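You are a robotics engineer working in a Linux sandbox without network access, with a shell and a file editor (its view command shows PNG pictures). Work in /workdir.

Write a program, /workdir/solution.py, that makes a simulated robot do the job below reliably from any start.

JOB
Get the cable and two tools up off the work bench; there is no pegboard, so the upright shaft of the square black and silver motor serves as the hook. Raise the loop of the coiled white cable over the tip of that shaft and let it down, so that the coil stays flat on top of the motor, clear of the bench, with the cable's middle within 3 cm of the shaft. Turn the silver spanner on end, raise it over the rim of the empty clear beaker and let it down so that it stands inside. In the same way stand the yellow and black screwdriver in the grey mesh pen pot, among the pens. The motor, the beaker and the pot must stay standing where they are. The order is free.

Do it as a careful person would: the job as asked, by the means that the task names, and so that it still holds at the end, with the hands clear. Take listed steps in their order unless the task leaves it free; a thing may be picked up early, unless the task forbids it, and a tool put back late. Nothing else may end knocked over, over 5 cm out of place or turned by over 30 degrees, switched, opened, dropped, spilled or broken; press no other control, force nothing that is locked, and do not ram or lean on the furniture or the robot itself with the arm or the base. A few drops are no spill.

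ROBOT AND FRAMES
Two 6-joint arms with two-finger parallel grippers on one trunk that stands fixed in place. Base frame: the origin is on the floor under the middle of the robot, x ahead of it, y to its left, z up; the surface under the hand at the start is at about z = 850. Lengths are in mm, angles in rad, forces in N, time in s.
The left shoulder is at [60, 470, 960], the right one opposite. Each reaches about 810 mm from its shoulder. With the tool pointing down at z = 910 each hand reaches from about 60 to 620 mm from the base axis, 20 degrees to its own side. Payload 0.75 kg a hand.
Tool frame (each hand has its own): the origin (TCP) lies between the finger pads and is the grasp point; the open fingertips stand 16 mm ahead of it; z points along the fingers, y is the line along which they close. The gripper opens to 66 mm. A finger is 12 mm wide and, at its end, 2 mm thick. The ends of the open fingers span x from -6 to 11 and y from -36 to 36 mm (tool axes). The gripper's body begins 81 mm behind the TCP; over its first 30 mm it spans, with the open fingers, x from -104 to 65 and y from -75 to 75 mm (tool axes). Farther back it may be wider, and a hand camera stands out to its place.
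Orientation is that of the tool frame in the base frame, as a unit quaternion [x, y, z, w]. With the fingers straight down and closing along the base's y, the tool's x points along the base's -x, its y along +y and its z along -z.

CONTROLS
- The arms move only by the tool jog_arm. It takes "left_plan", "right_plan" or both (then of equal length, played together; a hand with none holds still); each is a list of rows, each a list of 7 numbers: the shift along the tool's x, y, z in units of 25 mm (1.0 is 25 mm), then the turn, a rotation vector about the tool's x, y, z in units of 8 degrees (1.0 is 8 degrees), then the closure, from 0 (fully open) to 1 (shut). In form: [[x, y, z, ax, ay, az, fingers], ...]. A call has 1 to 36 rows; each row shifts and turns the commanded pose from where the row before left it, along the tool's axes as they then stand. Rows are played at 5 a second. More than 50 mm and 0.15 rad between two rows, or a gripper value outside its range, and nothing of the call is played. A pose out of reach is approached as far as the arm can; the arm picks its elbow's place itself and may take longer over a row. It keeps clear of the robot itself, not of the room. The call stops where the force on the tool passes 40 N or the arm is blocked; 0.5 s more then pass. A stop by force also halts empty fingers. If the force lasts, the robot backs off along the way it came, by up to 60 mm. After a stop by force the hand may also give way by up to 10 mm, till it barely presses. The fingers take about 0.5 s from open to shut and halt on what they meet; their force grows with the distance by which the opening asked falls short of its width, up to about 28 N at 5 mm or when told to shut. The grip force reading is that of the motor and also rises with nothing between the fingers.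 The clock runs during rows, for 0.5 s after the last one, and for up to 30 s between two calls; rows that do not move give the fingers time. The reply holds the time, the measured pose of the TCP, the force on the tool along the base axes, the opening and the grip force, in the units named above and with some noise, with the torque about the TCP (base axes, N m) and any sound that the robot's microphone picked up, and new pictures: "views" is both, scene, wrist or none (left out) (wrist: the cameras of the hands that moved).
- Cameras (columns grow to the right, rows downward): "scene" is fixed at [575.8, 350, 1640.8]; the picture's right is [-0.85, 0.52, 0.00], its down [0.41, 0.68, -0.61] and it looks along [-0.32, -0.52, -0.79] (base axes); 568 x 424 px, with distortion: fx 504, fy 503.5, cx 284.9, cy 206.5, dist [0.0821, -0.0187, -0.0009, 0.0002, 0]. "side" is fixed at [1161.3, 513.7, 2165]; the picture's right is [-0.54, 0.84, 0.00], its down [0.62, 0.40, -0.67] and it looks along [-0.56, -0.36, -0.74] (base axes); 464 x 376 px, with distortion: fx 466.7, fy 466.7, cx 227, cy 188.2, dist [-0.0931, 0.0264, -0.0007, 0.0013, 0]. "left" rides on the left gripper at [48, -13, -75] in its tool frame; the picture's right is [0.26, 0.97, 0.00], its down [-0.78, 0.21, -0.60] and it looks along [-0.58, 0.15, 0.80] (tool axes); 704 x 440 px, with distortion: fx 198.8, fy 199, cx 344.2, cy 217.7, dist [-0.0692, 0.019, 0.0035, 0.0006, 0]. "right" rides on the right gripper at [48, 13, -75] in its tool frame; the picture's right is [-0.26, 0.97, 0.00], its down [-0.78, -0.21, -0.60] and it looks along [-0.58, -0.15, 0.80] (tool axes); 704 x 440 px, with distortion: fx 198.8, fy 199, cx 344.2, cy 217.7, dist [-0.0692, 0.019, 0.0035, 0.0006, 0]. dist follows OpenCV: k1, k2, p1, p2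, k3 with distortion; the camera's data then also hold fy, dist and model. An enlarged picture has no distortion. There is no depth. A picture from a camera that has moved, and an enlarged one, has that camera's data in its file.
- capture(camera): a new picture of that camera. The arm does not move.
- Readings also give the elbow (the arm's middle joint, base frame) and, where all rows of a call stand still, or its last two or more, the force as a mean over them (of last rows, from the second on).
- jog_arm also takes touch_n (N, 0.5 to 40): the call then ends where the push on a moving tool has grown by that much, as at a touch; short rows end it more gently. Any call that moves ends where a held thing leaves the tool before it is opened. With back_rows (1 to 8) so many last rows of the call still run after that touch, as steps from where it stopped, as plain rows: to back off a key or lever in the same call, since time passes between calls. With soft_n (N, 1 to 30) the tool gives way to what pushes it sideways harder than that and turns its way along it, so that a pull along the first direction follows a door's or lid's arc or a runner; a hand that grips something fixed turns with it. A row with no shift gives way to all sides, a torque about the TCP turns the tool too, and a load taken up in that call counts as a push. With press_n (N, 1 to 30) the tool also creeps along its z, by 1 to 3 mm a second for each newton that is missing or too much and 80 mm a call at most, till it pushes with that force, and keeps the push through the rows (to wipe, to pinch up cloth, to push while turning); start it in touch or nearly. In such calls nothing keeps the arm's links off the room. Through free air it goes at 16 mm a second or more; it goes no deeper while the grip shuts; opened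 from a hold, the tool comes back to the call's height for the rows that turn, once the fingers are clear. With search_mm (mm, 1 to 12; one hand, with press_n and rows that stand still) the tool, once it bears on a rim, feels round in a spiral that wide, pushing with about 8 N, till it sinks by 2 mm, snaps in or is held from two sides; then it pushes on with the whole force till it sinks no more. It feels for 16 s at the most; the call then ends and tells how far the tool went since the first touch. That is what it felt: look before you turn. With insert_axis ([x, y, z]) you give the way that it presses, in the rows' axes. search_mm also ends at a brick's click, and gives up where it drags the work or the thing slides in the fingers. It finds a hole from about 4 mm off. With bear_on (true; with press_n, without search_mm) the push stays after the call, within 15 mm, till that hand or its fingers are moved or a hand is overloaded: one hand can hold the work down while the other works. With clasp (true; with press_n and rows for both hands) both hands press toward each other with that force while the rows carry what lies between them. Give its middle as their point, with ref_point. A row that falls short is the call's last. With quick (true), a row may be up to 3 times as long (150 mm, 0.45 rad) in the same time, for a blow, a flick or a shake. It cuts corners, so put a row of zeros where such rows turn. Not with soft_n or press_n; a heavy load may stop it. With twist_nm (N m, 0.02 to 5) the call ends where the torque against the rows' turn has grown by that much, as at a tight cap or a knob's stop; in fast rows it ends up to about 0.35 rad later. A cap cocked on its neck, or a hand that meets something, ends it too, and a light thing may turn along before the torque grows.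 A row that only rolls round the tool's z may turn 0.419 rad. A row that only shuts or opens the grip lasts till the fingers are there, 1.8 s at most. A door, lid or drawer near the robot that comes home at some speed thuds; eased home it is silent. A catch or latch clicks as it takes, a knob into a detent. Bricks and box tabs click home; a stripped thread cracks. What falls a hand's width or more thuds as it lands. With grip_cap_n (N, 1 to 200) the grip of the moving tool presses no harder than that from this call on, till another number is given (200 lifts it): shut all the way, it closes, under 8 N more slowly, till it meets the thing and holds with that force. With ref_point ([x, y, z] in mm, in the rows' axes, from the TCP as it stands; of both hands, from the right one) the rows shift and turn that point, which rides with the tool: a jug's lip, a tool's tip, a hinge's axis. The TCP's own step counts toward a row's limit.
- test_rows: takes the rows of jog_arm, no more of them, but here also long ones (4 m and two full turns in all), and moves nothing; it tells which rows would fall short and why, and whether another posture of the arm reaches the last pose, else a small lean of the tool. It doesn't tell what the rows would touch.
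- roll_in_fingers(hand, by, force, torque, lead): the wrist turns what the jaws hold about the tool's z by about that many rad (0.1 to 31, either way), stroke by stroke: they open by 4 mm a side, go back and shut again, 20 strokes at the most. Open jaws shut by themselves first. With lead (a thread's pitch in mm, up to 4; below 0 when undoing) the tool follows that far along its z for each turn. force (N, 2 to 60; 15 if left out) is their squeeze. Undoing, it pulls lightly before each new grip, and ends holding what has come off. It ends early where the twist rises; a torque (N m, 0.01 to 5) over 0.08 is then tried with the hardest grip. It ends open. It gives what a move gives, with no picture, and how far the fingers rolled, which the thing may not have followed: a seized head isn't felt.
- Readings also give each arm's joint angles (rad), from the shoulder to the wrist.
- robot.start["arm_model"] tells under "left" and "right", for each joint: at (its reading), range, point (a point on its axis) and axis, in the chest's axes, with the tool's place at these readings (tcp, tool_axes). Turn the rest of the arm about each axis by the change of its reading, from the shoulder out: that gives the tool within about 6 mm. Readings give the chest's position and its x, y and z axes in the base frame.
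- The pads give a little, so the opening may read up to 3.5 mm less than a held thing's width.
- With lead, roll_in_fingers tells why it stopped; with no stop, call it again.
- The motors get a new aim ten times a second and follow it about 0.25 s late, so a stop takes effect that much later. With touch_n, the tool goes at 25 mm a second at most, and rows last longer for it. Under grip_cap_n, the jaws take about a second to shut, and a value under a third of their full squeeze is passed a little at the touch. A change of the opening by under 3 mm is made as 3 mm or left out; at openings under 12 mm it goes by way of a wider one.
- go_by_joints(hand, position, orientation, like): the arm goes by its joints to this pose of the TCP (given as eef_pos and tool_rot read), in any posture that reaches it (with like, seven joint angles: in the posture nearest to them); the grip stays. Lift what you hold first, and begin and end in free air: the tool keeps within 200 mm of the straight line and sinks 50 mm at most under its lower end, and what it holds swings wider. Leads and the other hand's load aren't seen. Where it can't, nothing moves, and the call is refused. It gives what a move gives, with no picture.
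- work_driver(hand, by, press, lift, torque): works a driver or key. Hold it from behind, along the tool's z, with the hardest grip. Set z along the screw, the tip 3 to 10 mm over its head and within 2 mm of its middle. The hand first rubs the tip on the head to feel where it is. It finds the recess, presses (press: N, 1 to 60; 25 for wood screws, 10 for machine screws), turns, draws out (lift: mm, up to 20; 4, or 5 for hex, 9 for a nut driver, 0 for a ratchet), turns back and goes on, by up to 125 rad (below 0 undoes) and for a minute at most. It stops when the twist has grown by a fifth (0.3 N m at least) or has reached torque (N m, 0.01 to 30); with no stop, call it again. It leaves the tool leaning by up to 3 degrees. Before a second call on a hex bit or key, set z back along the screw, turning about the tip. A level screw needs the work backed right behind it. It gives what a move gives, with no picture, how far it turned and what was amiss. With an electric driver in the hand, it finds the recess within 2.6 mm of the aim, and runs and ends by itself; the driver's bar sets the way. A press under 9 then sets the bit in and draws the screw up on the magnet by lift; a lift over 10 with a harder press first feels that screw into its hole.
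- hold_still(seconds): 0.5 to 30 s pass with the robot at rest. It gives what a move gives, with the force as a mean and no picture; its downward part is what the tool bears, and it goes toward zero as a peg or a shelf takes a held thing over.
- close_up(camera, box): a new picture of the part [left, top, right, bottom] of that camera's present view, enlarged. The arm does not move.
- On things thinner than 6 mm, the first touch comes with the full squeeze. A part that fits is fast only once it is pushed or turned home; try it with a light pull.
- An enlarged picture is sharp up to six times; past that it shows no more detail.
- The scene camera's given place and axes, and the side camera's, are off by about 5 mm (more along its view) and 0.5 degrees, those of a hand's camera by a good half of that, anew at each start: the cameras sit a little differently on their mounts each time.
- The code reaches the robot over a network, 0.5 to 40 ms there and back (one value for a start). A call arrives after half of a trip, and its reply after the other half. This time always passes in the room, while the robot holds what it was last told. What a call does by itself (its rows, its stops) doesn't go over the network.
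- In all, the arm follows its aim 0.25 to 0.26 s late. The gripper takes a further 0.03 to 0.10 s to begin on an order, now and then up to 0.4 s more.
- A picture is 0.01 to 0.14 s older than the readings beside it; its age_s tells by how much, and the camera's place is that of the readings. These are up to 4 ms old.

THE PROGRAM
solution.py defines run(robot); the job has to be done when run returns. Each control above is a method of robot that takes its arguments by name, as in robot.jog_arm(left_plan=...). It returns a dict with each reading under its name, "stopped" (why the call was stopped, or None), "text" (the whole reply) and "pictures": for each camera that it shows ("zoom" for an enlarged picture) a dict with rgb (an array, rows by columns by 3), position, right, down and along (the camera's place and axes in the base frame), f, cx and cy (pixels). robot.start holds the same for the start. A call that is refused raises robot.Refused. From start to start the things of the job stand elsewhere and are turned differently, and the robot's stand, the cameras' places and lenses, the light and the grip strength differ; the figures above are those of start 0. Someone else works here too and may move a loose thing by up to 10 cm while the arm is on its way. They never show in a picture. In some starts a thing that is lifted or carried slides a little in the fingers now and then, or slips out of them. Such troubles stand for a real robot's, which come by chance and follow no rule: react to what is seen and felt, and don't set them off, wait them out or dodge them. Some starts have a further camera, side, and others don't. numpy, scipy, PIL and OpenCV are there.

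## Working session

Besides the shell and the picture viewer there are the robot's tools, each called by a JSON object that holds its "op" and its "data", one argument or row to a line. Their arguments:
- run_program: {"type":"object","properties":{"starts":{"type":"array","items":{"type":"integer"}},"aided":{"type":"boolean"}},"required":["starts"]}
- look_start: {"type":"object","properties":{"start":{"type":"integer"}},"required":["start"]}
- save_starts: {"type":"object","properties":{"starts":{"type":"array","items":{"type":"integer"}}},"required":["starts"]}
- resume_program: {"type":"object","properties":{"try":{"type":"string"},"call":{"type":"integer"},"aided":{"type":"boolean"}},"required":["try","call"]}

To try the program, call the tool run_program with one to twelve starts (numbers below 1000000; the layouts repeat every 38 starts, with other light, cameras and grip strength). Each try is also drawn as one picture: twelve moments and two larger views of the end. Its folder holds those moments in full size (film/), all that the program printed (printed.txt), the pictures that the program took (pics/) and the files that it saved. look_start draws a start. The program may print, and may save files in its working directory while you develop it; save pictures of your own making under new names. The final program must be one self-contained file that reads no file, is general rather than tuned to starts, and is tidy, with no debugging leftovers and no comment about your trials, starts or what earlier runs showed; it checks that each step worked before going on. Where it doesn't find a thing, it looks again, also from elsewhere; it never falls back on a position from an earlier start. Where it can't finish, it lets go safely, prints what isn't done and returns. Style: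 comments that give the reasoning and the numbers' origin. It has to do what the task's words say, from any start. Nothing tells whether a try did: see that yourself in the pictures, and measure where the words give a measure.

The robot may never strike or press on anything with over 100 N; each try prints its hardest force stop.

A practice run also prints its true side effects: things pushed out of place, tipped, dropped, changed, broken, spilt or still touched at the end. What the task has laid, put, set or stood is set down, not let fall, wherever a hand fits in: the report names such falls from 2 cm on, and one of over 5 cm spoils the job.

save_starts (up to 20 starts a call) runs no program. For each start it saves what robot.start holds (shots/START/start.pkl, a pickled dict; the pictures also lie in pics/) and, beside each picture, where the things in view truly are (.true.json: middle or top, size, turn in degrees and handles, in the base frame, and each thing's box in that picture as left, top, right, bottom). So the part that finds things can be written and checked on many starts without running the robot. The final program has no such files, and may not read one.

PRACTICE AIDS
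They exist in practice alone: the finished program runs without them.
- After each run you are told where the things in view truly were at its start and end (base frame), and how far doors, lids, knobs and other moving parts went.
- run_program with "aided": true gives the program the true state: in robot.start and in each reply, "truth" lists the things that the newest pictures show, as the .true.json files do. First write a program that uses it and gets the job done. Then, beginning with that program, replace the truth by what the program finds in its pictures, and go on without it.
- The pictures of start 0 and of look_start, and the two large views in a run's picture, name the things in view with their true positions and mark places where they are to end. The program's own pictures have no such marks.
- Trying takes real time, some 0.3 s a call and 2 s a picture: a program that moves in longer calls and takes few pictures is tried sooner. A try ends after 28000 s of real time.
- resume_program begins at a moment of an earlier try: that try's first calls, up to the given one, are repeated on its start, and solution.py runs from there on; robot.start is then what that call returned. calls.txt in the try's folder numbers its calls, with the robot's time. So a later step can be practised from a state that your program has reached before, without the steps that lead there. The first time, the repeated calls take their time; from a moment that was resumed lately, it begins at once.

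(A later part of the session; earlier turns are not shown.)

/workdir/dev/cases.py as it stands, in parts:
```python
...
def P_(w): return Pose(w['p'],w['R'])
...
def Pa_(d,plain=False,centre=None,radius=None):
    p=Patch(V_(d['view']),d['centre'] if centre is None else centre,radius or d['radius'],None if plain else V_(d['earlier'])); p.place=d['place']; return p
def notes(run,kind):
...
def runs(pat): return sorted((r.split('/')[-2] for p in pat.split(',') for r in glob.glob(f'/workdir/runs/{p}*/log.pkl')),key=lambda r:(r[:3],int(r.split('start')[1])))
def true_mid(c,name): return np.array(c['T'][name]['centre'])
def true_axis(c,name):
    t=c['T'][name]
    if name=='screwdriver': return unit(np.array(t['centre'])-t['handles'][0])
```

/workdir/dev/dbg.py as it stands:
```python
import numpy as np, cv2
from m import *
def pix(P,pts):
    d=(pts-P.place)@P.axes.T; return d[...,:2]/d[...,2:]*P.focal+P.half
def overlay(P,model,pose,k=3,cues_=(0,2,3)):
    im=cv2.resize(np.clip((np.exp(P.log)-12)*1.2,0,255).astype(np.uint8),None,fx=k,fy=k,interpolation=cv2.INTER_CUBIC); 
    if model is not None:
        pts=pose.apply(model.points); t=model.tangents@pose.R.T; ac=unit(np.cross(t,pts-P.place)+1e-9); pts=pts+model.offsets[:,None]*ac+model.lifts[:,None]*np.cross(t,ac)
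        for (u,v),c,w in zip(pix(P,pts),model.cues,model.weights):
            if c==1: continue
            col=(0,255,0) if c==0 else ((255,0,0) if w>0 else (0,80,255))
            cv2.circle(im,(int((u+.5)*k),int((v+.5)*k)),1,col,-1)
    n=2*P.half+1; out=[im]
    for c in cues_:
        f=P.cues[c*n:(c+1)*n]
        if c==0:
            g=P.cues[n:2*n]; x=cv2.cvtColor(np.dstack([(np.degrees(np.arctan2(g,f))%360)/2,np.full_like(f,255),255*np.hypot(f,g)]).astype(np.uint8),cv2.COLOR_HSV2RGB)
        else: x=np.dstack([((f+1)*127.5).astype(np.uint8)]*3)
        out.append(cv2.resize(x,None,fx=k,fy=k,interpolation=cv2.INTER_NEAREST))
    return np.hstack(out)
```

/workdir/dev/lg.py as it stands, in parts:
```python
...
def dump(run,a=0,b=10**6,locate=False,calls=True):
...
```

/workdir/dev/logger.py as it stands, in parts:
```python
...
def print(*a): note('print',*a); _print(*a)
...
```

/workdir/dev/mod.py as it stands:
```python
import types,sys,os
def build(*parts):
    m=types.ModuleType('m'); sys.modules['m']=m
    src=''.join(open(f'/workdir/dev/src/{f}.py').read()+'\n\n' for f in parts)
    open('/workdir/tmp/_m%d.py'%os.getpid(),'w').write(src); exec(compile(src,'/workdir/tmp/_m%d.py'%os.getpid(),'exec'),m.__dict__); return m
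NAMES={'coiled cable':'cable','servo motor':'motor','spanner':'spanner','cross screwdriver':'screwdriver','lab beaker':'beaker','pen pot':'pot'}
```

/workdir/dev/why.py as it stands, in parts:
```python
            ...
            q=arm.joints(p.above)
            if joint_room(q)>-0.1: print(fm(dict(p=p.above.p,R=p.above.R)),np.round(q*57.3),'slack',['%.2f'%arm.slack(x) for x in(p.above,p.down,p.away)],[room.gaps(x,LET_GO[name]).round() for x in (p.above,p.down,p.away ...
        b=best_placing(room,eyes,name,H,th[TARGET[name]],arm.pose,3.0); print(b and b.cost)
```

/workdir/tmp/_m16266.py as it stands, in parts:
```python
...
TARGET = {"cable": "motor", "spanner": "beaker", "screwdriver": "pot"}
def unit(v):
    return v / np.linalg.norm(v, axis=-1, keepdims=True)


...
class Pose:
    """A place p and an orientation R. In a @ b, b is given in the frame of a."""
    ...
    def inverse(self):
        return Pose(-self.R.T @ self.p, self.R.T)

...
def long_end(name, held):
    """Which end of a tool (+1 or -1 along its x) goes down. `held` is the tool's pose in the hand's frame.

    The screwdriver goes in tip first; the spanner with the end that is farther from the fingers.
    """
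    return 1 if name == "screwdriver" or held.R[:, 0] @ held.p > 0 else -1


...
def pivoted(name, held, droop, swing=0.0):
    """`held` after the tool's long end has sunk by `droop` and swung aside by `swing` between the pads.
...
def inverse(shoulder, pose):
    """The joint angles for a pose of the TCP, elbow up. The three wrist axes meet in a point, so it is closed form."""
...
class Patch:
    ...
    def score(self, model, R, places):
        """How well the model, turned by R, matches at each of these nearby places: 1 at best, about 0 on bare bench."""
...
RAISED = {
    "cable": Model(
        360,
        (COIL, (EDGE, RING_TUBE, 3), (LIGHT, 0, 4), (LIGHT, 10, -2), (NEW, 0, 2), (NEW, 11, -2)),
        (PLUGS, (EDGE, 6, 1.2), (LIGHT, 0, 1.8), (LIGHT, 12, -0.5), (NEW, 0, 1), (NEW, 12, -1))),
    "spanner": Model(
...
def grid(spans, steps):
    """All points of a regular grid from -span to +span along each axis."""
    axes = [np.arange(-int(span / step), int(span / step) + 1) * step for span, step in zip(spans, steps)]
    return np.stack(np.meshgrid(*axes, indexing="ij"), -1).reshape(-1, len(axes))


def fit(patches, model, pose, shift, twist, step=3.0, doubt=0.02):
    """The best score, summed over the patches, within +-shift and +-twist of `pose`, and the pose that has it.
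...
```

```bash
cd /workdir/dev; sed -i 's/if joint_room(q)>-0.1:/if joint_room(q)>-0.4:/' why.py; python why.py 039_start639 28; python why.py 039_start628 80
```

```text
offset [-1.3 -9.1  0. ]
held [  1.  -30.   13.1]
<537 -38 985 az-70 el-38> [ 32.  62.  11.  37.  96. -70.] slack ['-0.35', '-0.35', '-0.35'] [array([35., 72.]), array([ 0., 25.]), array([30., 64.])]
<542 -47 985 az-55 el-38> [ 31.  63.  11.  39. 105. -83.] slack ['-0.35', '-0.35', '-0.35'] [array([35., 72.]), array([ 0., 24.]), array([30., 64.])]
<551 -54 985 az-40 el-38> [ 31.  64.  11.  39. 114. -96.] slack ['-0.35', '-0.35', '-0.35'] [array([35., 72.]), array([ 0., 24.]), array([30., 64.])]
<560 -59 985 az-25 el-38> [  31.   64.   11.   37.  122. -109.] slack ['-0.35', '-0.35', '-0.35'] [array([35., 72.]), array([ 0., 24.]), array([30., 64.])]
<571 -61 985 az-10 el-38> [  32.   65.   11.   32.  129. -123.] slack ['-0.35', '-0.35', '-0.35'] [array([35., 72.]), array([ 0., 24.]), array([30., 64.])]
<582 -61 985 az4 el-38> [  34.   65.   11.   25.  135. -139.] slack ['-0.35', '-0.35', '-0.35'] [array([35., 72.]), array([ 0., 24.]), array([30., 64.])]
<592 -57 985 az19 el-38> [  36.   66.   11.   15.  139. -157.] slack ['-0.35', '-0.35', '-0.35'] [array([35., 72.]), array([ 0., 24.]), array([30., 64.])]
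<601 -51 985 az35 el-38> [  38.   66.   11.    3.  141. -176.] slack ['-0.35', '-0.35', '-0.35'] [array([35., 72.]), array([ 0., 24.]), array([30., 64.])]
<608 -43 985 az49 el-38> [ 40.  66.  11.  -9. 140. 165.] slack ['-0.35', '-0.35', '-0.35'] [array([35., 72.]), array([ 0., 24.]), array([30., 64.])]
<613 -34 985 az64 el-38> [ 43.  66.  11. -20. 137. 147.] slack ['-0.35', '-0.35', '-0.35'] [array([35., 72.]), array([ 0., 24.]), array([30., 64.])]
<615 -23 985 az80 el-38> [ 45.  66.  11. -28. 132. 132.] slack ['-0.35', '-0.35', '-0.35'] [array([35., 72.]), array([ 0., 24.]), array([30., 64.])]
<615 -12 985 az94 el-38> [ 47.  66.  11. -34. 125. 118.] slack ['-0.35', '-0.35', '-0.35'] [array([35., 72.]), array([ 0., 24.]), array([30., 64.])]
<611 -2 985 az109 el-38> [ 49.  66.  11. -38. 118. 106.] slack ['-0.35', '-0.35', '-0.35'] [array([35., 72.]), array([ 0., 24.]), array([30., 64.])]
<605 7 985 az125 el-38> [ 51.  65.  11. -39. 110.  94.] slack ['-0.35', '-0.35', '-0.35'] [array([35., 72.]), array([ 0., 24.]), array([30., 64.])]
<597 14 985 az140 el-38> [ 52.  65.  11. -39. 102.  83.] slack ['-0.35', '-0.35', '-0.35'] [array([35., 72.]), array([ 0., 24.]), array([30., 64.])]
<587 19 985 az155 el-38> [ 53.  64.  11. -37.  94.  71.] slack ['-0.35', '-0.35', '-0.35'] [array([35., 72.]), array([ 0., 32.]), array([30., 64.])]
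<577 21 985 az169 el-38> [ 53.  63.  11. -33.  87.  59.] slack ['-0.35', '-0.35', '-0.35'] [array([35., 72.]), array([ 0., 54.]), array([30., 65.])]
<566 21 985 az-175 el-38> [ 52.  62.  11. -27.  79.  45.] slack ['-0.35', '-0.35', '-0.35'] [array([35., 84.]), array([ 0., 54.]), array([30., 82.])]
<556 17 985 az-160 el-38> [ 50.  62.  11. -19.  74.  30.] slack ['-0.35', '-0.35', '-0.35'] [array([ 35., 102.]), array([ 0., 70.]), array([30., 94.])]
<547 11 985 az-145 el-38> [47. 53. 28. -9. 62. 14.] slack ['-0.06', '0.15', '-0.01'] [array([ 35., 102.]), array([ 0., 62.]), array([30., 94.])]
<539 3 985 az-130 el-38> [44. 47. 40.  4. 56. -7.] slack ['0.14', '0.29', '0.17'] [array([ 35., 102.]), array([ 0., 54.]), array([30., 94.])]
<535 -6 985 az-115 el-38> [ 40.  46.  41.  17.  59. -29.] slack ['0.16', '0.31', '0.19'] [array([ 35., 102.]), array([ 0., 54.]), array([30., 94.])]
<532 -17 985 az-100 el-38> [ 37.  50.  33.  27.  69. -46.] slack ['0.03', '0.21', '0.07'] [array([35., 82.]), array([ 0., 54.]), array([30., 82.])]
<533 -28 985 az-85 el-38> [ 34.  61.  11.  33.  87. -57.] slack ['-0.35', '-0.10', '-0.35'] [array([35., 72.]), array([ 0., 50.]), array([30., 64.])]
4.253029469841815
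held [ -4.  -27.7  19.6]
<537 -38 989 az-84 el-31> [ 34.  60.  11.  28.  93. -56.] slack ['-0.35', '-0.35', '-0.35'] [array([38., 88.]), array([ 4., 46.]), array([32., 80.])]
<542 -47 989 az-69 el-31> [ 33.  61.  11.  32. 101. -70.] slack ['-0.35', '-0.35', '-0.35'] [array([38., 88.]), array([ 4., 40.]), array([32., 80.])]
<550 -54 989 az-54 el-31> [ 32.  62.  11.  33. 108. -84.] slack ['-0.35', '-0.35', '-0.35'] [array([38., 88.]), array([ 4., 40.]), array([32., 80.])]
<560 -59 989 az-39 el-31> [ 32.  62.  11.  32. 115. -98.] slack ['-0.35', '-0.35', '-0.35'] [array([38., 88.]), array([ 4., 40.]), array([32., 80.])]
<570 -61 989 az-24 el-31> [  32.   63.   11.   30.  122. -112.] slack ['-0.35', '-0.35', '-0.35'] [array([38., 88.]), array([ 4., 40.]), array([32., 80.])]
<581 -61 989 az-9 el-31> [  33.   64.   11.   25.  128. -127.] slack ['-0.35', '-0.35', '-0.35'] [array([38., 88.]), array([ 4., 40.]), array([32., 80.])]
<592 -57 989 az5 el-31> [  35.   64.   11.   18.  132. -143.] slack ['-0.35', '-0.35', '-0.35'] [array([38., 88.]), array([ 4., 40.]), array([32., 80.])]
<601 -52 989 az20 el-31> [  36.   65.   11.    9.  135. -160.] slack ['-0.35', '-0.35', '-0.35'] [array([38., 88.]), array([ 4., 40.]), array([32., 80.])]
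<608 -44 989 az35 el-31> [  38.   65.   11.   -0.  135. -178.] slack ['-0.35', '-0.35', '-0.35'] [array([38., 88.]), array([ 4., 40.]), array([32., 80.])]
<613 -34 989 az50 el-31> [ 41.  65.  11. -10. 134. 165.] slack ['-0.35', '-0.35', '-0.35'] [array([38., 88.]), array([ 4., 40.]), array([32., 80.])]
<615 -23 989 az65 el-31> [ 43.  65.  11. -18. 131. 149.] slack ['-0.35', '-0.35', '-0.35'] [array([38., 88.]), array([ 4., 40.]), array([32., 80.])]
<615 -13 989 az80 el-31> [ 45.  65.  11. -24. 127. 134.] slack ['-0.35', '-0.35', '-0.35'] [array([38., 88.]), array([ 4., 40.]), array([32., 80.])]
<611 -2 989 az95 el-31> [ 47.  65.  11. -29. 122. 120.] slack ['-0.35', '-0.35', '-0.35'] [array([38., 88.]), array([ 4., 40.]), array([32., 80.])]
<605 7 989 az110 el-31> [ 49.  64.  11. -32. 115. 107.] slack ['-0.35', '-0.35', '-0.35'] [array([38., 88.]), array([ 4., 40.]), array([32., 80.])]
<597 14 989 az125 el-31> [ 51.  64.  11. -33. 109.  95.] slack ['-0.35', '-0.35', '-0.35'] [array([38., 88.]), array([ 4., 40.]), array([32., 80.])]
<588 19 989 az140 el-31> [ 52.  63.  11. -32. 102.  83.] slack ['-0.35', '-0.35', '-0.35'] [array([38., 88.]), array([ 4., 40.]), array([32., 80.])]
<577 21 989 az155 el-31> [ 52.  62.  11. -30.  95.  70.] slack ['-0.35', '-0.35', '-0.35'] [array([38., 88.]), array([ 4., 42.]), array([32., 80.])]
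<567 21 989 az170 el-31> [ 52.  62.  11. -26.  89.  57.] slack ['-0.35', '-0.35', '-0.35'] [array([38., 88.]), array([ 4., 63.]), array([32., 80.])]
<556 17 989 az-174 el-31> [ 51.  61.  11. -21.  84.  43.] slack ['-0.35', '-0.35', '-0.35'] [array([38., 95.]), array([ 4., 68.]), array([32., 90.])]
<547 12 989 az-159 el-31> [ 49.  60.  11. -13.  80.  27.] slack ['-0.35', '-0.35', '-0.35'] [array([ 38., 112.]), array([ 4., 77.]), array([ 32., 104.])]
<540 4 989 az-144 el-31> [46. 60. 11. -4. 78. 10.] slack ['-0.35', '-0.02', '-0.35'] [array([ 38., 112.]), array([ 4., 66.]), array([ 32., 104.])]
<535 -6 989 az-129 el-31> [43. 53. 24.  6. 72. -8.] slack ['-0.14', '0.13', '-0.07'] [array([ 38., 112.]), array([ 4., 64.]), array([ 32., 104.])]
<533 -17 989 az-114 el-31> [ 40.  54.  23.  15.  76. -26.] slack ['-0.15', '0.13', '-0.08'] [array([ 38., 101.]), array([ 4., 64.]), array([ 32., 101.])]
<533 -27 989 az-99 el-31> [ 37.  60.  11.  22.  87. -41.] slack ['-0.35', '-0.04', '-0.35'] [array([38., 88.]), array([ 4., 64.]), array([32., 80.])]
None
offset [18. -6.  8.]
held [21.3  2.8 17. ]
<442 -195 1096 az-169 el-55> [ 55.  -2. 104. -56.  54.  74.] slack ['0.75', '0.57', '0.66'] [array([ 50., 152.]), array([ 4., 62.]), array([37., 94.])]
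<454 -195 1094 az-171 el-49> [ 51.   0.  98. -46.  56.  64.] slack ['0.77', '0.52', '0.63'] [array([ 50., 160.]), array([ 1., 67.]), array([ 37., 101.])]
<442 -192 1096 az-154 el-55> [ 50.  -7. 109. -49.  38.  58.] slack ['0.47', '0.29', '0.36'] [array([ 50., 152.]), array([ 4., 60.]), array([37., 87.])]
<453 -189 1094 az-156 el-49> [ 47.  -4. 103. -37.  42.  46.] slack ['0.54', '0.26', '0.35'] [array([ 50., 160.]), array([ 1., 66.]), array([37., 82.])]
<441 -189 1096 az-139 el-55> [ 43. -10. 112. -26.  25.  26.] slack ['0.23', '-0.00', '0.01'] [array([ 50., 152.]), array([ 4., 55.]), array([37., 60.])]
<451 -183 1094 az-141 el-49> [ 42.  -6. 106. -17.  33.  17.] slack ['0.37', '-0.01', '0.08'] [array([ 50., 160.]), array([ 1., 53.]), array([37., 67.])]
<439 -186 1096 az-124 el-55> [ 35. -10. 113.  20.  23. -30.] slack ['0.21', '-0.04', '-0.04'] [array([ 50., 152.]), array([ 4., 31.]), array([37., 54.])]
<447 -178 1094 az-126 el-49> [ 36.  -6. 106.  13.  32. -23.] slack ['0.36', '-0.04', '0.05'] [array([ 50., 160.]), array([ 1., 34.]), array([37., 66.])]
<437 -184 1096 az-109 el-55> [ 28.  -7. 110.  47.  36. -66.] slack ['0.43', '0.25', '0.31'] [array([ 50., 152.]), array([ 4., 22.]), array([37., 54.])]
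<443 -174 1094 az-111 el-49> [ 31.  -4. 103.  35.  41. -54.] slack ['0.51', '0.22', '0.31'] [array([ 50., 160.]), array([ 1., 31.]), array([37., 66.])]
<434 -183 1096 az-94 el-55> [ 23.  -2. 104.  55.  52. -83.] slack ['0.71', '0.53', '0.62'] [array([ 50., 152.]), array([ 4., 22.]), array([37., 54.])]
<437 -172 1094 az-96 el-49> [ 26.  -0.  99.  45.  54. -73.] slack ['0.73', '0.49', '0.59'] [array([ 50., 160.]), array([ 1., 30.]), array([37., 66.])]
<431 -182 1096 az-79 el-55> [ 20.   4.  97.  57.  68. -93.] slack ['0.98', '0.79', '0.82'] [array([ 50., 152.]), array([ 4., 22.]), array([37., 54.])]
<431 -171 1094 az-81 el-49> [ 23.   5.  92.  49.  67. -86.] slack ['0.98', '0.74', '0.85'] [array([ 50., 160.]), array([ 1., 30.]), array([37., 66.])]
<428 -182 1096 az-64 el-55> [  19.   11.   87.   56.   82. -100.] slack ['0.75', '0.88', '0.85'] [array([ 50., 152.]), array([ 4., 22.]), array([37., 54.])]
<425 -171 1094 az-66 el-49> [ 22.  11.  84.  50.  81. -95.] slack ['0.77', '0.90', '0.90'] [array([ 50., 160.]), array([ 1., 30.]), array([37., 66.])]
<425 -184 1096 az-49 el-55> [  19.   19.   75.   55.   96. -105.] slack ['0.51', '0.73', '0.62'] [array([ 50., 152.]), array([ 4., 22.]), array([37., 54.])]
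<419 -173 1094 az-51 el-49> [  22.   18.   74.   49.   94. -102.] slack ['0.54', '0.79', '0.68'] [array([ 50., 160.]), array([ 1., 30.]), array([37., 66.])]
<422 -185 1096 az-34 el-55> [  21.   28.   62.   53.  110. -110.] slack ['0.27', '0.51', '0.38'] [array([ 50., 152.]), array([ 4., 22.]), array([37., 54.])]
<414 -177 1094 az-36 el-49> [  23.   25.   63.   48.  108. -109.] slack ['0.31', '0.58', '0.45'] [array([ 50., 160.]), array([ 1., 30.]), array([37., 66.])]
<420 -188 1096 az-19 el-55> [  23.   37.   46.   53.  124. -112.] slack ['0.02', '0.29', '0.14'] [array([ 50., 152.]), array([ 4., 22.]), array([37., 54.])]
<410 -182 1094 az-21 el-49> [  25.   33.   50.   47.  121. -114.] slack ['0.08', '0.38', '0.23'] [array([ 50., 160.]), array([ 1., 30.]), array([37., 66.])]
<419 -191 1096 az-4 el-55> [  26.   53.   16.   61.  142. -105.] slack ['-0.28', '0.07', '-0.14'] [array([ 50., 152.]), array([ 4., 22.]), array([37., 54.])]
<407 -188 1094 az-6 el-49> [  28.   42.   33.   47.  135. -118.] slack ['-0.16', '0.19', '0.00'] [array([ 50., 160.]), array([ 1., 30.]), array([37., 66.])]
<429 -206 1096 az100 el-55> [ 51.  55.  11. -63. 144.  92.] slack ['-0.35', '0.04', '-0.19'] [array([ 50., 152.]), array([ 4., 47.]), array([37., 59.])]
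<429 -218 1094 az98 el-49> [ 49.  44.  31. -47. 137. 108.] slack ['-0.20', '0.16', '-0.03'] [array([ 50., 160.]), array([ 1., 44.]), array([37., 66.])]
<433 -206 1096 az115 el-55> [ 54.  38.  43. -53. 126. 101.] slack ['-0.02', '0.26', '0.10'] [array([ 50., 152.]), array([ 4., 53.]), array([37., 82.])]
<436 -217 1094 az113 el-49> [ 52.  34.  48. -46. 123. 104.] slack ['0.05', '0.35', '0.20'] [array([ 50., 160.]), array([ 1., 60.]), array([37., 78.])]
<436 -205 1096 az130 el-55> [ 56.  29.  60. -53. 112.  99.] slack ['0.23', '0.48', '0.35'] [array([ 50., 152.]), array([ 4., 53.]), array([37., 86.])]
<441 -215 1094 az128 el-49> [ 54.  26.  61. -48. 110.  98.] slack ['0.28', '0.55', '0.42'] [array([ 50., 160.]), array([ 1., 60.]), array([37., 96.])]
<438 -203 1096 az145 el-55> [ 58.  20.  74. -54.  98.  95.] slack ['0.47', '0.70', '0.58'] [array([ 50., 152.]), array([ 4., 64.]), array([37., 97.])]
<446 -212 1094 az143 el-49> [ 55.  19.  73. -49.  96.  92.] slack ['0.51', '0.76', '0.64'] [array([ 50., 160.]), array([ 1., 60.]), array([37., 96.])]
<440 -201 1096 az160 el-55> [ 58.  12.  85. -56.  84.  90.] slack ['0.72', '0.87', '0.82'] [array([ 50., 152.]), array([ 4., 76.]), array([ 37., 108.])]
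<450 -207 1094 az158 el-49> [ 55.  12.  83. -50.  83.  85.] slack ['0.74', '0.89', '0.87'] [array([ 50., 160.]), array([ 1., 70.]), array([ 37., 105.])]
<442 -198 1096 az175 el-55> [ 57.   5.  95. -57.  70.  83.] slack ['0.97', '0.82', '0.84'] [array([ 50., 152.]), array([ 4., 64.]), array([37., 97.])]
<453 -201 1094 az173 el-49> [ 54.   6.  91. -49.  69.  76.] slack ['0.98', '0.77', '0.88'] [array([ 50., 160.]), array([ 1., 68.]), array([ 37., 103.])]
11.87309176262824
held [14.2  2.2 14.3]
<441 -195 1088 az-170 el-55> [ 55.  -2. 105. -57.  54.  76.] slack ['0.74', '0.57', '0.65'] [array([ 50., 144.]), array([-3., 55.]), array([29., 86.])]
<452 -195 1086 az-171 el-49> [ 52.   0. 100. -47.  55.  66.] slack ['0.76', '0.52', '0.62'] [array([ 50., 153.]), array([-5., 60.]), array([30., 95.])]
<441 -192 1088 az-155 el-55> [ 50.  -7. 111. -51.  37.  60.] slack ['0.45', '0.29', '0.35'] [array([ 50., 144.]), array([-3., 54.]), array([29., 84.])]
<451 -190 1086 az-156 el-49> [ 48.  -4. 105. -39.  41.  48.] slack ['0.52', '0.25', '0.34'] [array([ 50., 153.]), array([-5., 59.]), array([30., 82.])]
<440 -190 1088 az-140 el-55> [ 43. -10. 114. -28.  23.  28.] slack ['0.21', '0.01', '0.01'] [array([ 50., 144.]), array([-3., 52.]), array([29., 60.])]
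<449 -184 1086 az-141 el-49> [ 42.  -6. 107. -18.  31.  18.] slack ['0.34', '-0.02', '0.06'] [array([ 50., 153.]), array([-5., 54.]), array([30., 60.])]
<438 -187 1088 az-125 el-55> [ 35. -10. 114.  22.  22. -31.] slack ['0.19', '-0.03', '-0.04'] [array([ 50., 144.]), array([-3., 31.]), array([29., 47.])]
<446 -180 1086 az-126 el-49> [ 36.  -6. 107.  14.  30. -23.] slack ['0.33', '-0.06', '0.03'] [array([ 50., 153.]), array([-5., 33.]), array([30., 58.])]
<436 -186 1088 az-110 el-55> [ 28.  -7. 111.  49.  35. -68.] slack ['0.41', '0.25', '0.31'] [array([ 50., 144.]), array([-3., 16.]), array([29., 47.])]
<442 -176 1086 az-111 el-49> [ 30.  -4. 105.  36.  40. -55.] slack ['0.49', '0.21', '0.30'] [array([ 50., 153.]), array([-5., 23.]), array([30., 58.])]
<434 -184 1088 az-95 el-55> [ 23.  -2. 106.  57.  51. -85.] slack ['0.70', '0.53', '0.61'] [array([ 50., 144.]), array([-3., 14.]), array([29., 47.])]
<437 -174 1086 az-96 el-49> [ 26.  -0. 100.  46.  53. -74.] slack ['0.72', '0.48', '0.58'] [array([ 50., 153.]), array([-5., 23.]), array([30., 58.])]
<431 -184 1088 az-80 el-55> [ 20.   4.  98.  58.  67. -94.] slack ['0.97', '0.78', '0.81'] [array([ 50., 144.]), array([-3., 14.]), array([29., 47.])]
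<431 -173 1086 az-81 el-49> [ 23.   5.  94.  50.  67. -87.] slack ['0.97', '0.73', '0.84'] [array([ 50., 153.]), array([-5., 23.]), array([30., 58.])]
<428 -184 1088 az-65 el-55> [  19.   12.   88.   56.   82. -101.] slack ['0.76', '0.87', '0.86'] [array([ 50., 144.]), array([-3., 14.]), array([29., 47.])]
<425 -173 1086 az-66 el-49> [ 22.  12.  85.  50.  81. -96.] slack ['0.79', '0.89', '0.91'] [array([ 50., 153.]), array([-5., 23.]), array([30., 58.])]
<426 -185 1088 az-50 el-55> [  19.   19.   76.   55.   96. -106.] slack ['0.52', '0.74', '0.63'] [array([ 50., 144.]), array([-3., 14.]), array([29., 47.])]
<420 -175 1086 az-51 el-49> [  22.   18.   75.   49.   94. -103.] slack ['0.55', '0.79', '0.68'] [array([ 50., 153.]), array([-5., 23.]), array([30., 58.])]
<423 -186 1088 az-35 el-55> [  21.   28.   63.   53.  110. -110.] slack ['0.28', '0.52', '0.39'] [array([ 50., 144.]), array([-3., 14.]), array([29., 47.])]
<416 -179 1086 az-36 el-49> [  23.   26.   64.   48.  107. -109.] slack ['0.32', '0.59', '0.46'] [array([ 50., 153.]), array([-5., 23.]), array([30., 58.])]
<421 -188 1088 az-20 el-55> [  23.   37.   47.   52.  124. -113.] slack ['0.03', '0.30', '0.15'] [array([ 50., 144.]), array([-3., 14.]), array([29., 47.])]
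<412 -183 1086 az-21 el-49> [  25.   33.   51.   46.  120. -115.] slack ['0.09', '0.39', '0.24'] [array([ 50., 153.]), array([-5., 23.]), array([30., 58.])]
<420 -191 1088 az-5 el-55> [  26.   51.   21.   57.  140. -109.] slack ['-0.26', '0.08', '-0.13'] [array([ 50., 144.]), array([-3., 14.]), array([29., 47.])]
<410 -188 1086 az-6 el-49> [  27.   43.   35.   46.  134. -119.] slack ['-0.15', '0.19', '0.01'] [array([ 50., 153.]), array([-5., 23.]), array([30., 58.])]
<429 -205 1088 az99 el-55> [ 51.  56.  11. -62. 144.  93.] slack ['-0.35', '0.05', '-0.18'] [array([ 50., 144.]), array([-3., 46.]), array([29., 57.])]
<429 -216 1086 az98 el-49> [ 50.  44.  32. -45. 136. 110.] slack ['-0.18', '0.17', '-0.02'] [array([ 50., 153.]), array([-5., 44.]), array([30., 58.])]
<432 -205 1088 az114 el-55> [ 54.  38.  45. -52. 126. 103.] slack ['-0.00', '0.27', '0.12'] [array([ 50., 144.]), array([-3., 46.]), array([29., 78.])]
<435 -215 1086 az113 el-49> [ 52.  34.  49. -46. 122. 106.] slack ['0.06', '0.36', '0.21'] [array([ 50., 153.]), array([-5., 53.]), array([30., 76.])]
<435 -204 1088 az129 el-55> [ 57.  29.  61. -53. 112. 101.] slack ['0.24', '0.48', '0.36'] [array([ 50., 144.]), array([-3., 46.]), array([29., 78.])]
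<440 -213 1086 az128 el-49> [ 54.  26.  63. -47. 109. 100.] slack ['0.29', '0.56', '0.43'] [array([ 50., 153.]), array([-5., 53.]), array([30., 89.])]
<437 -203 1088 az144 el-55> [ 58.  20.  75. -54.  98.  97.] slack ['0.48', '0.71', '0.59'] [array([ 50., 144.]), array([-3., 65.]), array([29., 93.])]
<445 -210 1086 az143 el-49> [ 55.  19.  74. -49.  96.  94.] slack ['0.52', '0.77', '0.65'] [array([ 50., 153.]), array([-5., 61.]), array([30., 89.])]
<439 -200 1088 az159 el-55> [ 59.  12.  87. -56.  84.  91.] slack ['0.73', '0.86', '0.83'] [array([ 50., 144.]), array([-3., 73.]), array([ 29., 104.])]
<448 -206 1086 az158 el-49> [ 55.  12.  84. -50.  82.  87.] slack ['0.75', '0.88', '0.88'] [array([ 50., 153.]), array([-5., 66.]), array([30., 99.])]
<440 -198 1088 az174 el-55> [ 58.   5.  97. -58.  69.  85.] slack ['0.98', '0.82', '0.83'] [array([ 50., 144.]), array([-3., 57.]), array([29., 89.])]
<451 -201 1086 az173 el-49> [ 54.   6.  93. -50.  69.  78.] slack ['0.99', '0.77', '0.87'] [array([ 50., 153.]), array([-5., 61.]), array([30., 96.])]
None
```

```bash
cd /workdir/dev; sed -n 30,60p cases.py; python - <<'E'
from cases import *
for c in notes('037_start422','sight'):
    w=c['w']
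    if w[1]!='screwdriver': continue
    t=c['T']['screwdriver']; hand=P_(w[10]); ax=true_axis(c,'screwdriver'); seen=P_(w[6]); exp=P_(w[5])
    print(c['n'],w[9],'%.2f'%w[2],'true',t['tilt'],t['yaw'],'err deg %.0f'%np.degrees(np.arccos(abs(ax@seen.R[:,0]))),'exp err %.0f'%np.degrees(np.arccos(abs(ax@exp.R[:,0]))),'in hand true',(hand.R.T@ax).round(2).tolist(),'seen',(hand.R.T@seen.R[:,0]).round(2).tolist(), 'pos err',(seen.p-true_mid(c,'screwdriver')).round())
E
grep -n "def find_held" -A48 src/b_see.py
```

```text
def true_axis(c,name):
    t=c['T'][name]
    if name=='screwdriver': return unit(np.array(t['centre'])-t['handles'][0])
111 False 0.94 true 84 -132.0 err deg 3 exp err 7 in hand true [1.0, 0.04, -0.04] seen [1.0, 0.03, 0.02] pos err [ 4. -5.  9.]
114 False 1.02 true 83 -120.0 err deg 5 exp err 3 in hand true [1.0, 0.03, -0.03] seen [1.0, -0.06, 0.01] pos err [7. 4. 1.]
122 True 1.14 true 85 -119.0 err deg 12 exp err 4 in hand true [1.0, 0.01, -0.02] seen [0.98, -0.09, -0.2] pos err [-1.  3.  1.]
127 False 1.13 true 95 -76.0 err deg 6 exp err 11 in hand true [1.0, 0.01, -0.03] seen [1.0, -0.04, 0.05] pos err [ 5. -0.  4.]
132 False 1.02 true 82 -124.0 err deg 9 exp err 6 in hand true [1.0, 0.03, -0.02] seen [0.99, 0.16, 0.06] pos err [ 6.  8. -6.]
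136 False 0.94 true 82 -116.0 err deg 9 exp err 9 in hand true [1.0, 0.03, -0.03] seen [0.99, -0.12, 0.01] pos err [ 3. -9.  8.]
139 False 1.20 true 83 -127.0 err deg 10 exp err 8 in hand true [1.0, 0.01, -0.03] seen [0.98, 0.16, 0.08] pos err [ 9.  8. -6.]
143 False 0.97 true 81 -118.0 err deg 3 exp err 10 in hand true [1.0, 0.03, -0.03] seen [1.0, 0.01, 0.02] pos err [ 9.  4. -2.]
147 False 1.23 true 78 53.0 err deg 2 exp err 12 in hand true [0.99, 0.05, -0.09] seen [1.0, 0.05, -0.06] pos err [ 3. -5.  4.]
150 False 1.44 true 84 25.0 err deg 3 exp err 2 in hand true [0.99, 0.04, -0.1] seen [1.0, 0.05, -0.06] pos err [ 3. -5.  4.]
191 False 1.01 true 83 -130.0 err deg 4 exp err 7 in hand true [1.0, 0.06, -0.02] seen [1.0, 0.06, 0.05] pos err [ 7. -2.  3.]
196 False 0.97 true 84 -123.0 err deg 4 exp err 5 in hand true [1.0, 0.05, -0.03] seen [1.0, 0.09, 0.03] pos err [ 3. -5.  5.]
205 True 0.96 true 86 -120.0 err deg 10 exp err 5 in hand true [1.0, 0.03, -0.04] seen [0.98, 0.19, 0.02] pos err [ 7. 13. -2.]
408:def find_held(patches, name, tool, held, resting):
409-    """The score and pose of a tool in the hand at `tool`, where it was last known to sit at `held`.
410-
411-    Between two flat pads a tool can pivot far and slide along itself, but hardly anything else, so only those are
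412-    searched widely. Pivoting costs score, and more so once the tool is `resting` and half hidden in its pot.
413-    """
414-    model = (STOOD if resting and name == "screwdriver" else RAISED)[name]
415-    doubt = 0.8 if resting else 0.2
416-    height = 6 * (len(patches) > 1 and not resting)
417-    found = []
418-    moves = grid((20, 8, 8), (5, 4, 4))  # along the tool, then along the base's x and y
419-    away = 0.02 * ((moves / (20, 8, 8)) ** 2).sum(1)
420-    for droop, swing in itertools.product(np.radians(np.arange(-72, 73, 4)), np.radians([-6, -3, 0, 3, 6])):
421-        slipped = pivoted(name, held, droop, swing)
422-        if long_end(name, held) * slipped.R[2, 0] > -0.6:  # any farther back, the long end would be in the hand's body
423-            pose = tool @ slipped
424-            places = pose.p + np.outer(moves[:, 0], pose.R[:, 0]) + moves[:, [1, 2, 0]] * (1, 1, 0)
425-            scores = sum(patch.score(model, pose.R, places) for patch in patches) - away - doubt * abs(droop)
426-            found.append((scores.max(), Pose(places[scores.argmax()], pose.R)))
427-    return fit(patches, model, max(found, key=lambda item: item[0])[1], (5, 5, height), (0.06, 0.06, 0.06))
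428-
429-
430-def find_stood(patch, name, floor):
431-    """The best score of a tool that stands in the beaker or pot whose inner floor has its middle at `floor`.
432-
433-    Only poses count that are inside the wall (radius 36 mm, and 5 mm for error) both at the tip and at the rim.
434-    """
435-    found = []
436-    depth = RIM_H - FLOOR
437-    feet = grid((36, 36, 0), (4, 4, 1))
438-    for heading, lean in np.radians(list(itertools.product(range(0, 360, 10), range(5, 46, 5)))):
439-        R = rot_z(heading) @ rot_y(lean + np.pi / 2)
440-        lifted = max(depth - 72 / np.tan(lean), 0)  # leaning farther than the width allows, its tip is up the wall
441-        at_rim = feet + (depth - lifted) * np.tan(lean) * level(heading)
442-        inside = np.maximum(np.linalg.norm(feet, axis=1), np.linalg.norm(at_rim, axis=1)) < 41
443-        places = floor + feet[inside] + lifted * UP - LENGTH[name] / 2 * R[:, 0]
444-        scores = patch.score(STOOD[name], R, places)
445-        found.append((scores.max(), Pose(places[scores.argmax()], R)))
446-    return fit([patch], STOOD[name], max(found, key=lambda item: item[0])[1], (4, 4, 4), (0.06, 0.06, 0))[0]
```

```bash
cd /workdir/dev; sed -n 33,60p cases.py; cat sg3.py | head -50; grep -n "^def fit" -A40 src/b_see.py; ls ../runs | grep -c . ; ls ../runs/*/log.pkl | cut -d/ -f3 | cut -c1-3 | sort | uniq -c; df -h /workdir | tail -1
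```

```text
from cases import *
import multiprocessing as mp, time, types
from util import load
S0=load(0)
def mkarm(c,pose):
    side=min(('left','right'),key=lambda s:np.linalg.norm(c['W'][s][1]-pose.p))
    a=Arm(types.SimpleNamespace(start=S0),side); a.pose=pose; a.opening=c['W'][side][0]; a.shoulder=a.shoulder+pose.p-c['W'][side][1]; return a
def cases(pat):
    out=[]
    for r in runs(pat):
        H={c['n']:c for c in notes(r,'hand')}; first={}; shuts=[c['n'] for c in notes(r,'shut')]
        for i,c in enumerate(notes(r,'sight')):
            if c['w'][1]=='cable': continue
            key=max(n for n in shuts if n<c['n']); first.setdefault(key,i); out.append((r,i,first[key]))
    return out
def one(a):
    r,i,i0,cams,fn,opt=a; A=notes(r,'sight'); c=A[i]; w=c['w']; name=w[1]; h=[x for x in notes(r,'hand') if x['n']==c['n']][0]['w']
    w0=A[i0]['w']; grip=P_(w0[10]).inverse()@P_(w0[5]); held=P_(w[10]).inverse()@P_(w[5]); rest=w[9]
    if name=='screwdriver' and r<'012': grip=grip@Pose(-3.5*UP,rot_y(.078))
    if len(w[8])!=len(h[5]) or max(cams)>=len(w[8]) or (len(cams)==1 and False): return None
    tool=P_(h[7]); tilt=c['T'][name]['tilt']
    if [x for x in notes(r,'shut') if x['n']<c['n']][-1]['T'][name]['tilt']>90: tilt=180-tilt
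    if len(cams)==1 and not rest:
        side=min(('left','right'),key=lambda s:np.linalg.norm(c['W'][s][1]-tool.p)); tool=Pose(np.array([*tool.p[:2],c['W'][side][1][2]]),tool.R)
    arm=mkarm(c,tool); two=len(cams)>1 and not rest
    hs,off=find_hand([Pa_(h[5][k]) for k in cams],arm.pose.p,arm.solids(),16*two); tool=tool.shifted(off)
    Ps=[Pa_(w[8][k]) for k in cams]; t0=time.time()
    s,seen=fn(Ps,name,tool,grip,held,two,rest,**opt); vis=sum(share(P,RAISED[name],seen) for P in Ps)
    e=(seen.p-w[7]['p']*(1,1,0))-(true_mid(c,name)-true_mid(c,TARGET[name])*(1,1,0)); ax=true_axis(c,name)
    if ax is not None: e=e+3.5*seen.R[:,2]; ax=unit(ax-0.078*seen.R[:,2])
    if ax is not None: d=102*(seen.R[:,0]-ax); ang=np.degrees(np.arccos(min(1,seen.R[:,0]@ax)))
    else:
        n=seen.R[:,2]; t=np.radians(tilt); da=t-np.arccos(n[2]); ang=np.degrees(abs(da))
        d=86*long_end(name,grip)*(seen.R[:,0]-turn(da*unit(np.cross(UP,n)))@seen.R[:,0])
    g=tool@grip; tp=np.degrees(np.arccos(min(1,g.R[:,0]@ax))) if ax is not None else abs(tilt-np.degrees(np.arccos(g.R[2,2])))
    return dict(r=r,n=c['n'],name=name,rest=rest,cams=cams,s=s/max(vis,.4),e=np.hypot(*(e+d)[:2]),ec=np.hypot(*e[:2]),z=(e+d)[2],ang=ang,tp=tp,t=time.time()-t0,seen=seen,i=i,ev=e@seen.R,dv=d@seen.R,gv=None if ax is None else (g.R[:,0]-ax)@seen.R*102)
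def old(Ps,name,tool,grip,held,two,rest): return find_held(Ps,name,tool,held,6*two)
def go(fn,opt={},pat='010,011',camsets=((0,),(1,),(0,1))):
    jobs=[(*x,cams,fn,opt) for x in cases(pat) for cams in camsets]
    with mp.Pool(2) as p: return [x for x in p.map(one,jobs) if x]
def summ(R):
    for name in LENGTH:
        print(name[:2],'  '.join('%s%d: n%d e %.0f/%.0f/%.0f c%.0f/%.0f a%.0f/%.0f'%('r' if rest else 'h',k,len(X),*np.percentile([x['e'] for x in X],(50,90,100)),*np.percentile([x['ec'] for x in X],(50,100)),*np.percentile([x['ang'] for x in X],(90,100))) for rest in (False,True) for k in (1,2) for X in [[x for x in R if x['name']==name and x['rest']==rest and len(x['cams'])==k]] if X))
def worst(R,lim=16): print(' | '.join('%s/%d%s %s%s s%.2f e%.0f z%.0f a%.0f tp%.0f'%(x['r'][9:],x['n'],'r'*x['rest'],x['name'][:2],''.join(map(str,x['cams'])),x['s'],x['e'],x['z'],x['ang'],x['tp']) for x in R if x['e']>lim))
if __name__=='__main__':
    R=go(old); summ(R); worst(R); print(np.mean([x['t'] for x in R]))
    for name in LENGTH: print(name,'true pivots',sorted(round(x['tp']) for x in R if x['name']==name and x['cams']==(0,)))
340:def fit(patches, model, pose, shift, twist, step=3.0, doubt=0.02):
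341-    """The best score, summed over the patches, within +-shift and +-twist of `pose`, and the pose that has it.
342-
343-    The first grid is about as fine as a cue is wide; two more halve the step. A pose at the window's border loses
344-    `doubt`, so that what the pictures leave open stays near the guess.
345-    """
346-    spans = np.array([*shift, *twist], float)
347-    steps = step * np.array([1, 1, 1, *[1 / model.reach] * 3])
348-    best, window = np.zeros(6), spans
349-    for _ in range(3):
350-        moves, turns = best[:3] + grid(window[:3], steps[:3]), best[3:] + grid(window[3:], steps[3:])
351-        scores = np.array([sum(patch.score(model, R, pose.p + moves) for patch in patches)
352-                           for R in turn(turns) @ pose.R])
353-        away = ((moves / (spans[:3] + 1e-9)) ** 2).sum(1) + ((turns / (spans[3:] + 1e-9)) ** 2).sum(1)[:, None]
354-        k, n = np.unravel_index(np.argmax(scores - doubt * away), scores.shape)
355-        best = np.concatenate([moves[n], turns[k]])
356-        window, steps = 1.01 * steps * (spans > 0), steps / 2
357-    return float(scores[k, n]), Pose(pose.p + best[:3], turn(best[3:]) @ pose.R)
358-
359-
360-def search(patch, model, centre, spans, count=8):
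361-    """The best (score, pose) pairs of a thing that is level and turned any way within +-spans of `centre`.
362-
363-    The area is cut into tiles of up to +-72 mm, across which the line of sight hardly changes. In each the three best
364-    separate peaks of a coarse grid (4 mm; 6 mm at the model's far end) are kept, and the best of all are refined.
365-    """
366-    found = []
367-    step = 6.0 / model.reach
368-    yaws = np.linspace(0, model.period, int(model.period / step) + 1, endpoint=False)
369-    tiles = np.ceil(np.array(spans) / 72).astype(int)
370-    half = np.array(spans) / tiles
371-    for i, j in np.ndindex(*tiles):
372-        places = centre + (*((2 * np.array([i, j]) + 1 - tiles) * half), 0) + grid((*(half + 2), 0), (4, 4, 1))
373-        if patch.share(places[::37]) == 0:
374-            continue
375-        scores = np.array([patch.score(model, rot_z(yaw), places) for yaw in yaws])
376-        best, turned = scores.max(0), scores.argmax(0)
377-        for _ in range(3):
378-            n = best.argmax()
379-            found.append((best[n], Pose(places[n], rot_z(yaws[turned[n]]))))
380-            best[np.linalg.norm(places - places[n], axis=1) < 12] = -1
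215
      1 003
      2 004
      2 005
      2 006
      4 008
     12 009
      1 010
     12 011
      8 012
      8 013
     10 014
     10 015
     10 016
      8 017
      1 018
     10 019
     10 020
     10 021
      1 022
     10 025
     10 030
     10 031
      6 032
      6 033
     10 034
      8 035
     10 036
      9 037
      2 039
/dev/vda        252G   15G   67G  19% /
```

```bash
cd /workdir/dev; cat > sg4.py <<'E'
from cases import *
import multiprocessing as mp
def variant(patches,name,tool,held,swing_cost=0,final_doubt=0.02,doubt=0.2):
    model=RAISED[name]; height=6*(len(patches)>1); found=[]
    moves=grid((20,8,8),(5,4,4)); away=0.02*((moves/(20,8,8))**2).sum(1)
    for droop,swing in itertools.product(np.radians(np.arange(-72,73,4)),np.radians([-6,-3,0,3,6])):
        slipped=pivoted(name,held,droop,swing)
        if long_end(name,held)*slipped.R[2,0]>-0.6:
            pose=tool@slipped
            places=pose.p+np.outer(moves[:,0],pose.R[:,0])+moves[:,[1,2,0]]*(1,1,0)
            scores=sum(p.score(model,pose.R,places) for p in patches)-away-doubt*abs(droop)-swing_cost*(swing/0.105)**2
            found.append((scores.max(),Pose(places[scores.argmax()],pose.R)))
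    return fit(patches,model,max(found,key=lambda i:i[0])[1],(5,5,height),(0.06,0.06,0.06),doubt=final_doubt)
OPTS=[{},dict(swing_cost=.05),dict(swing_cost=.1),dict(swing_cost=.2),dict(swing_cost=.1,final_doubt=.06),dict(swing_cost=.2,final_doubt=.1)]
def one(a):
    r,i,i0=a; A=notes(r,'sight'); c=A[i]; w=c['w']; name=w[1]; w0=A[i0]['w']
    grip=P_(w0[10]).inverse()@P_(w0[5]); tool=P_(w[10]); Ps=[Pa_(p) for p in w[8]]; ax=true_axis(c,name); out=[]
    for o in OPTS:
        s,seen=variant(Ps,name,tool,grip,**o)
        e=(seen.p-w[7]['p']*(1,1,0))-(true_mid(c,name)-true_mid(c,TARGET[name])*(1,1,0))+3.5*seen.R[:,2]
        a2=unit(ax-0.078*seen.R[:,2]); d=102*(seen.R[:,0]-a2)
        out.append((np.hypot(*(e+d)[:2]),np.degrees(np.arccos(min(1,seen.R[:,0]@a2))),s))
    return r,c['n'],len(Ps),np.array(out),np.degrees(np.arcsin((tool.R.T@ax)[1]-grip.R[1,0]))
if __name__=='__main__':
    jobs=[]
    for r in runs('031,033,034,035,036,037,039'):
        first={}; shuts=[c['n'] for c in notes(r,'shut')]
        for i,c in enumerate(notes(r,'sight')):
            if c['w'][1]!='screwdriver' or c['w'][9]: continue
            key=max(n for n in shuts if n<c['n']); first.setdefault(key,i); jobs.append((r,i,first[key]))
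    with mp.Pool(2) as p: R=p.map(one,jobs)
    pickle.dump(R,open('../tmp/sg4.pkl','wb'))
    print('true swing',np.percentile([abs(x[4]) for x in R],(50,90,97,100)))
    for k in (1,2):
        X=np.array([x[3] for x in R if x[2]==k]); print(k,len(X))
        for j,o in enumerate(OPTS): print(o,'tip',np.percentile(X[:,j,0],(50,90,97,100)),'ang',np.percentile(X[:,j,1],(50,90,97,100)))
E
time python sg4.py
```

```text
true swing [ 2.8  6.9  8.8 10.9]
1 61
{} tip [12.1 29.4 35.2 45.4] ang [ 3.1  6.3 12.  25.9]
{'swing_cost': 0.05} tip [12.1 30.3 44.7 58.6] ang [ 3.1  7.9 10.  25.9]
{'swing_cost': 0.1} tip [13.9 31.3 47.3 76.6] ang [ 3.3  9.   9.6 25.9]
{'swing_cost': 0.2} tip [14.6 32.2 51.  64. ] ang [ 3.3  8.3 10.5 25.9]
{'swing_cost': 0.1, 'final_doubt': 0.06} tip [14.3 31.3 47.8 76.6] ang [ 3.5  9.5 11.6 25.9]
{'swing_cost': 0.2, 'final_doubt': 0.1} tip [15.2 34.6 52.  64. ] ang [ 4.   9.5 12.2 26.3]
2 49
{} tip [ 3.   6.7 22.9 44.8] ang [ 1.9  4.7  8.5 23.7]
{'swing_cost': 0.05} tip [ 3.   6.3  7.2 23.3] ang [1.7 3.5 6.2 8.3]
{'swing_cost': 0.1} tip [ 3.   6.3  7.2 23.3] ang [1.7 3.5 6.2 8.3]
{'swing_cost': 0.2} tip [ 3.1  6.4 13.1 23.3] ang [1.7 3.8 6.2 8.3]
{'swing_cost': 0.1, 'final_doubt': 0.06} tip [ 2.8  6.2 13.3 23.3] ang [2.  4.7 7.  9.9]
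{'swing_cost': 0.2, 'final_doubt': 0.1} tip [ 3.1  6.3 16.5 23.3] ang [ 1.9  4.8  7.  10.1]
real	1m10.152s
user	1m55.679s
sys	0m4.157s
```

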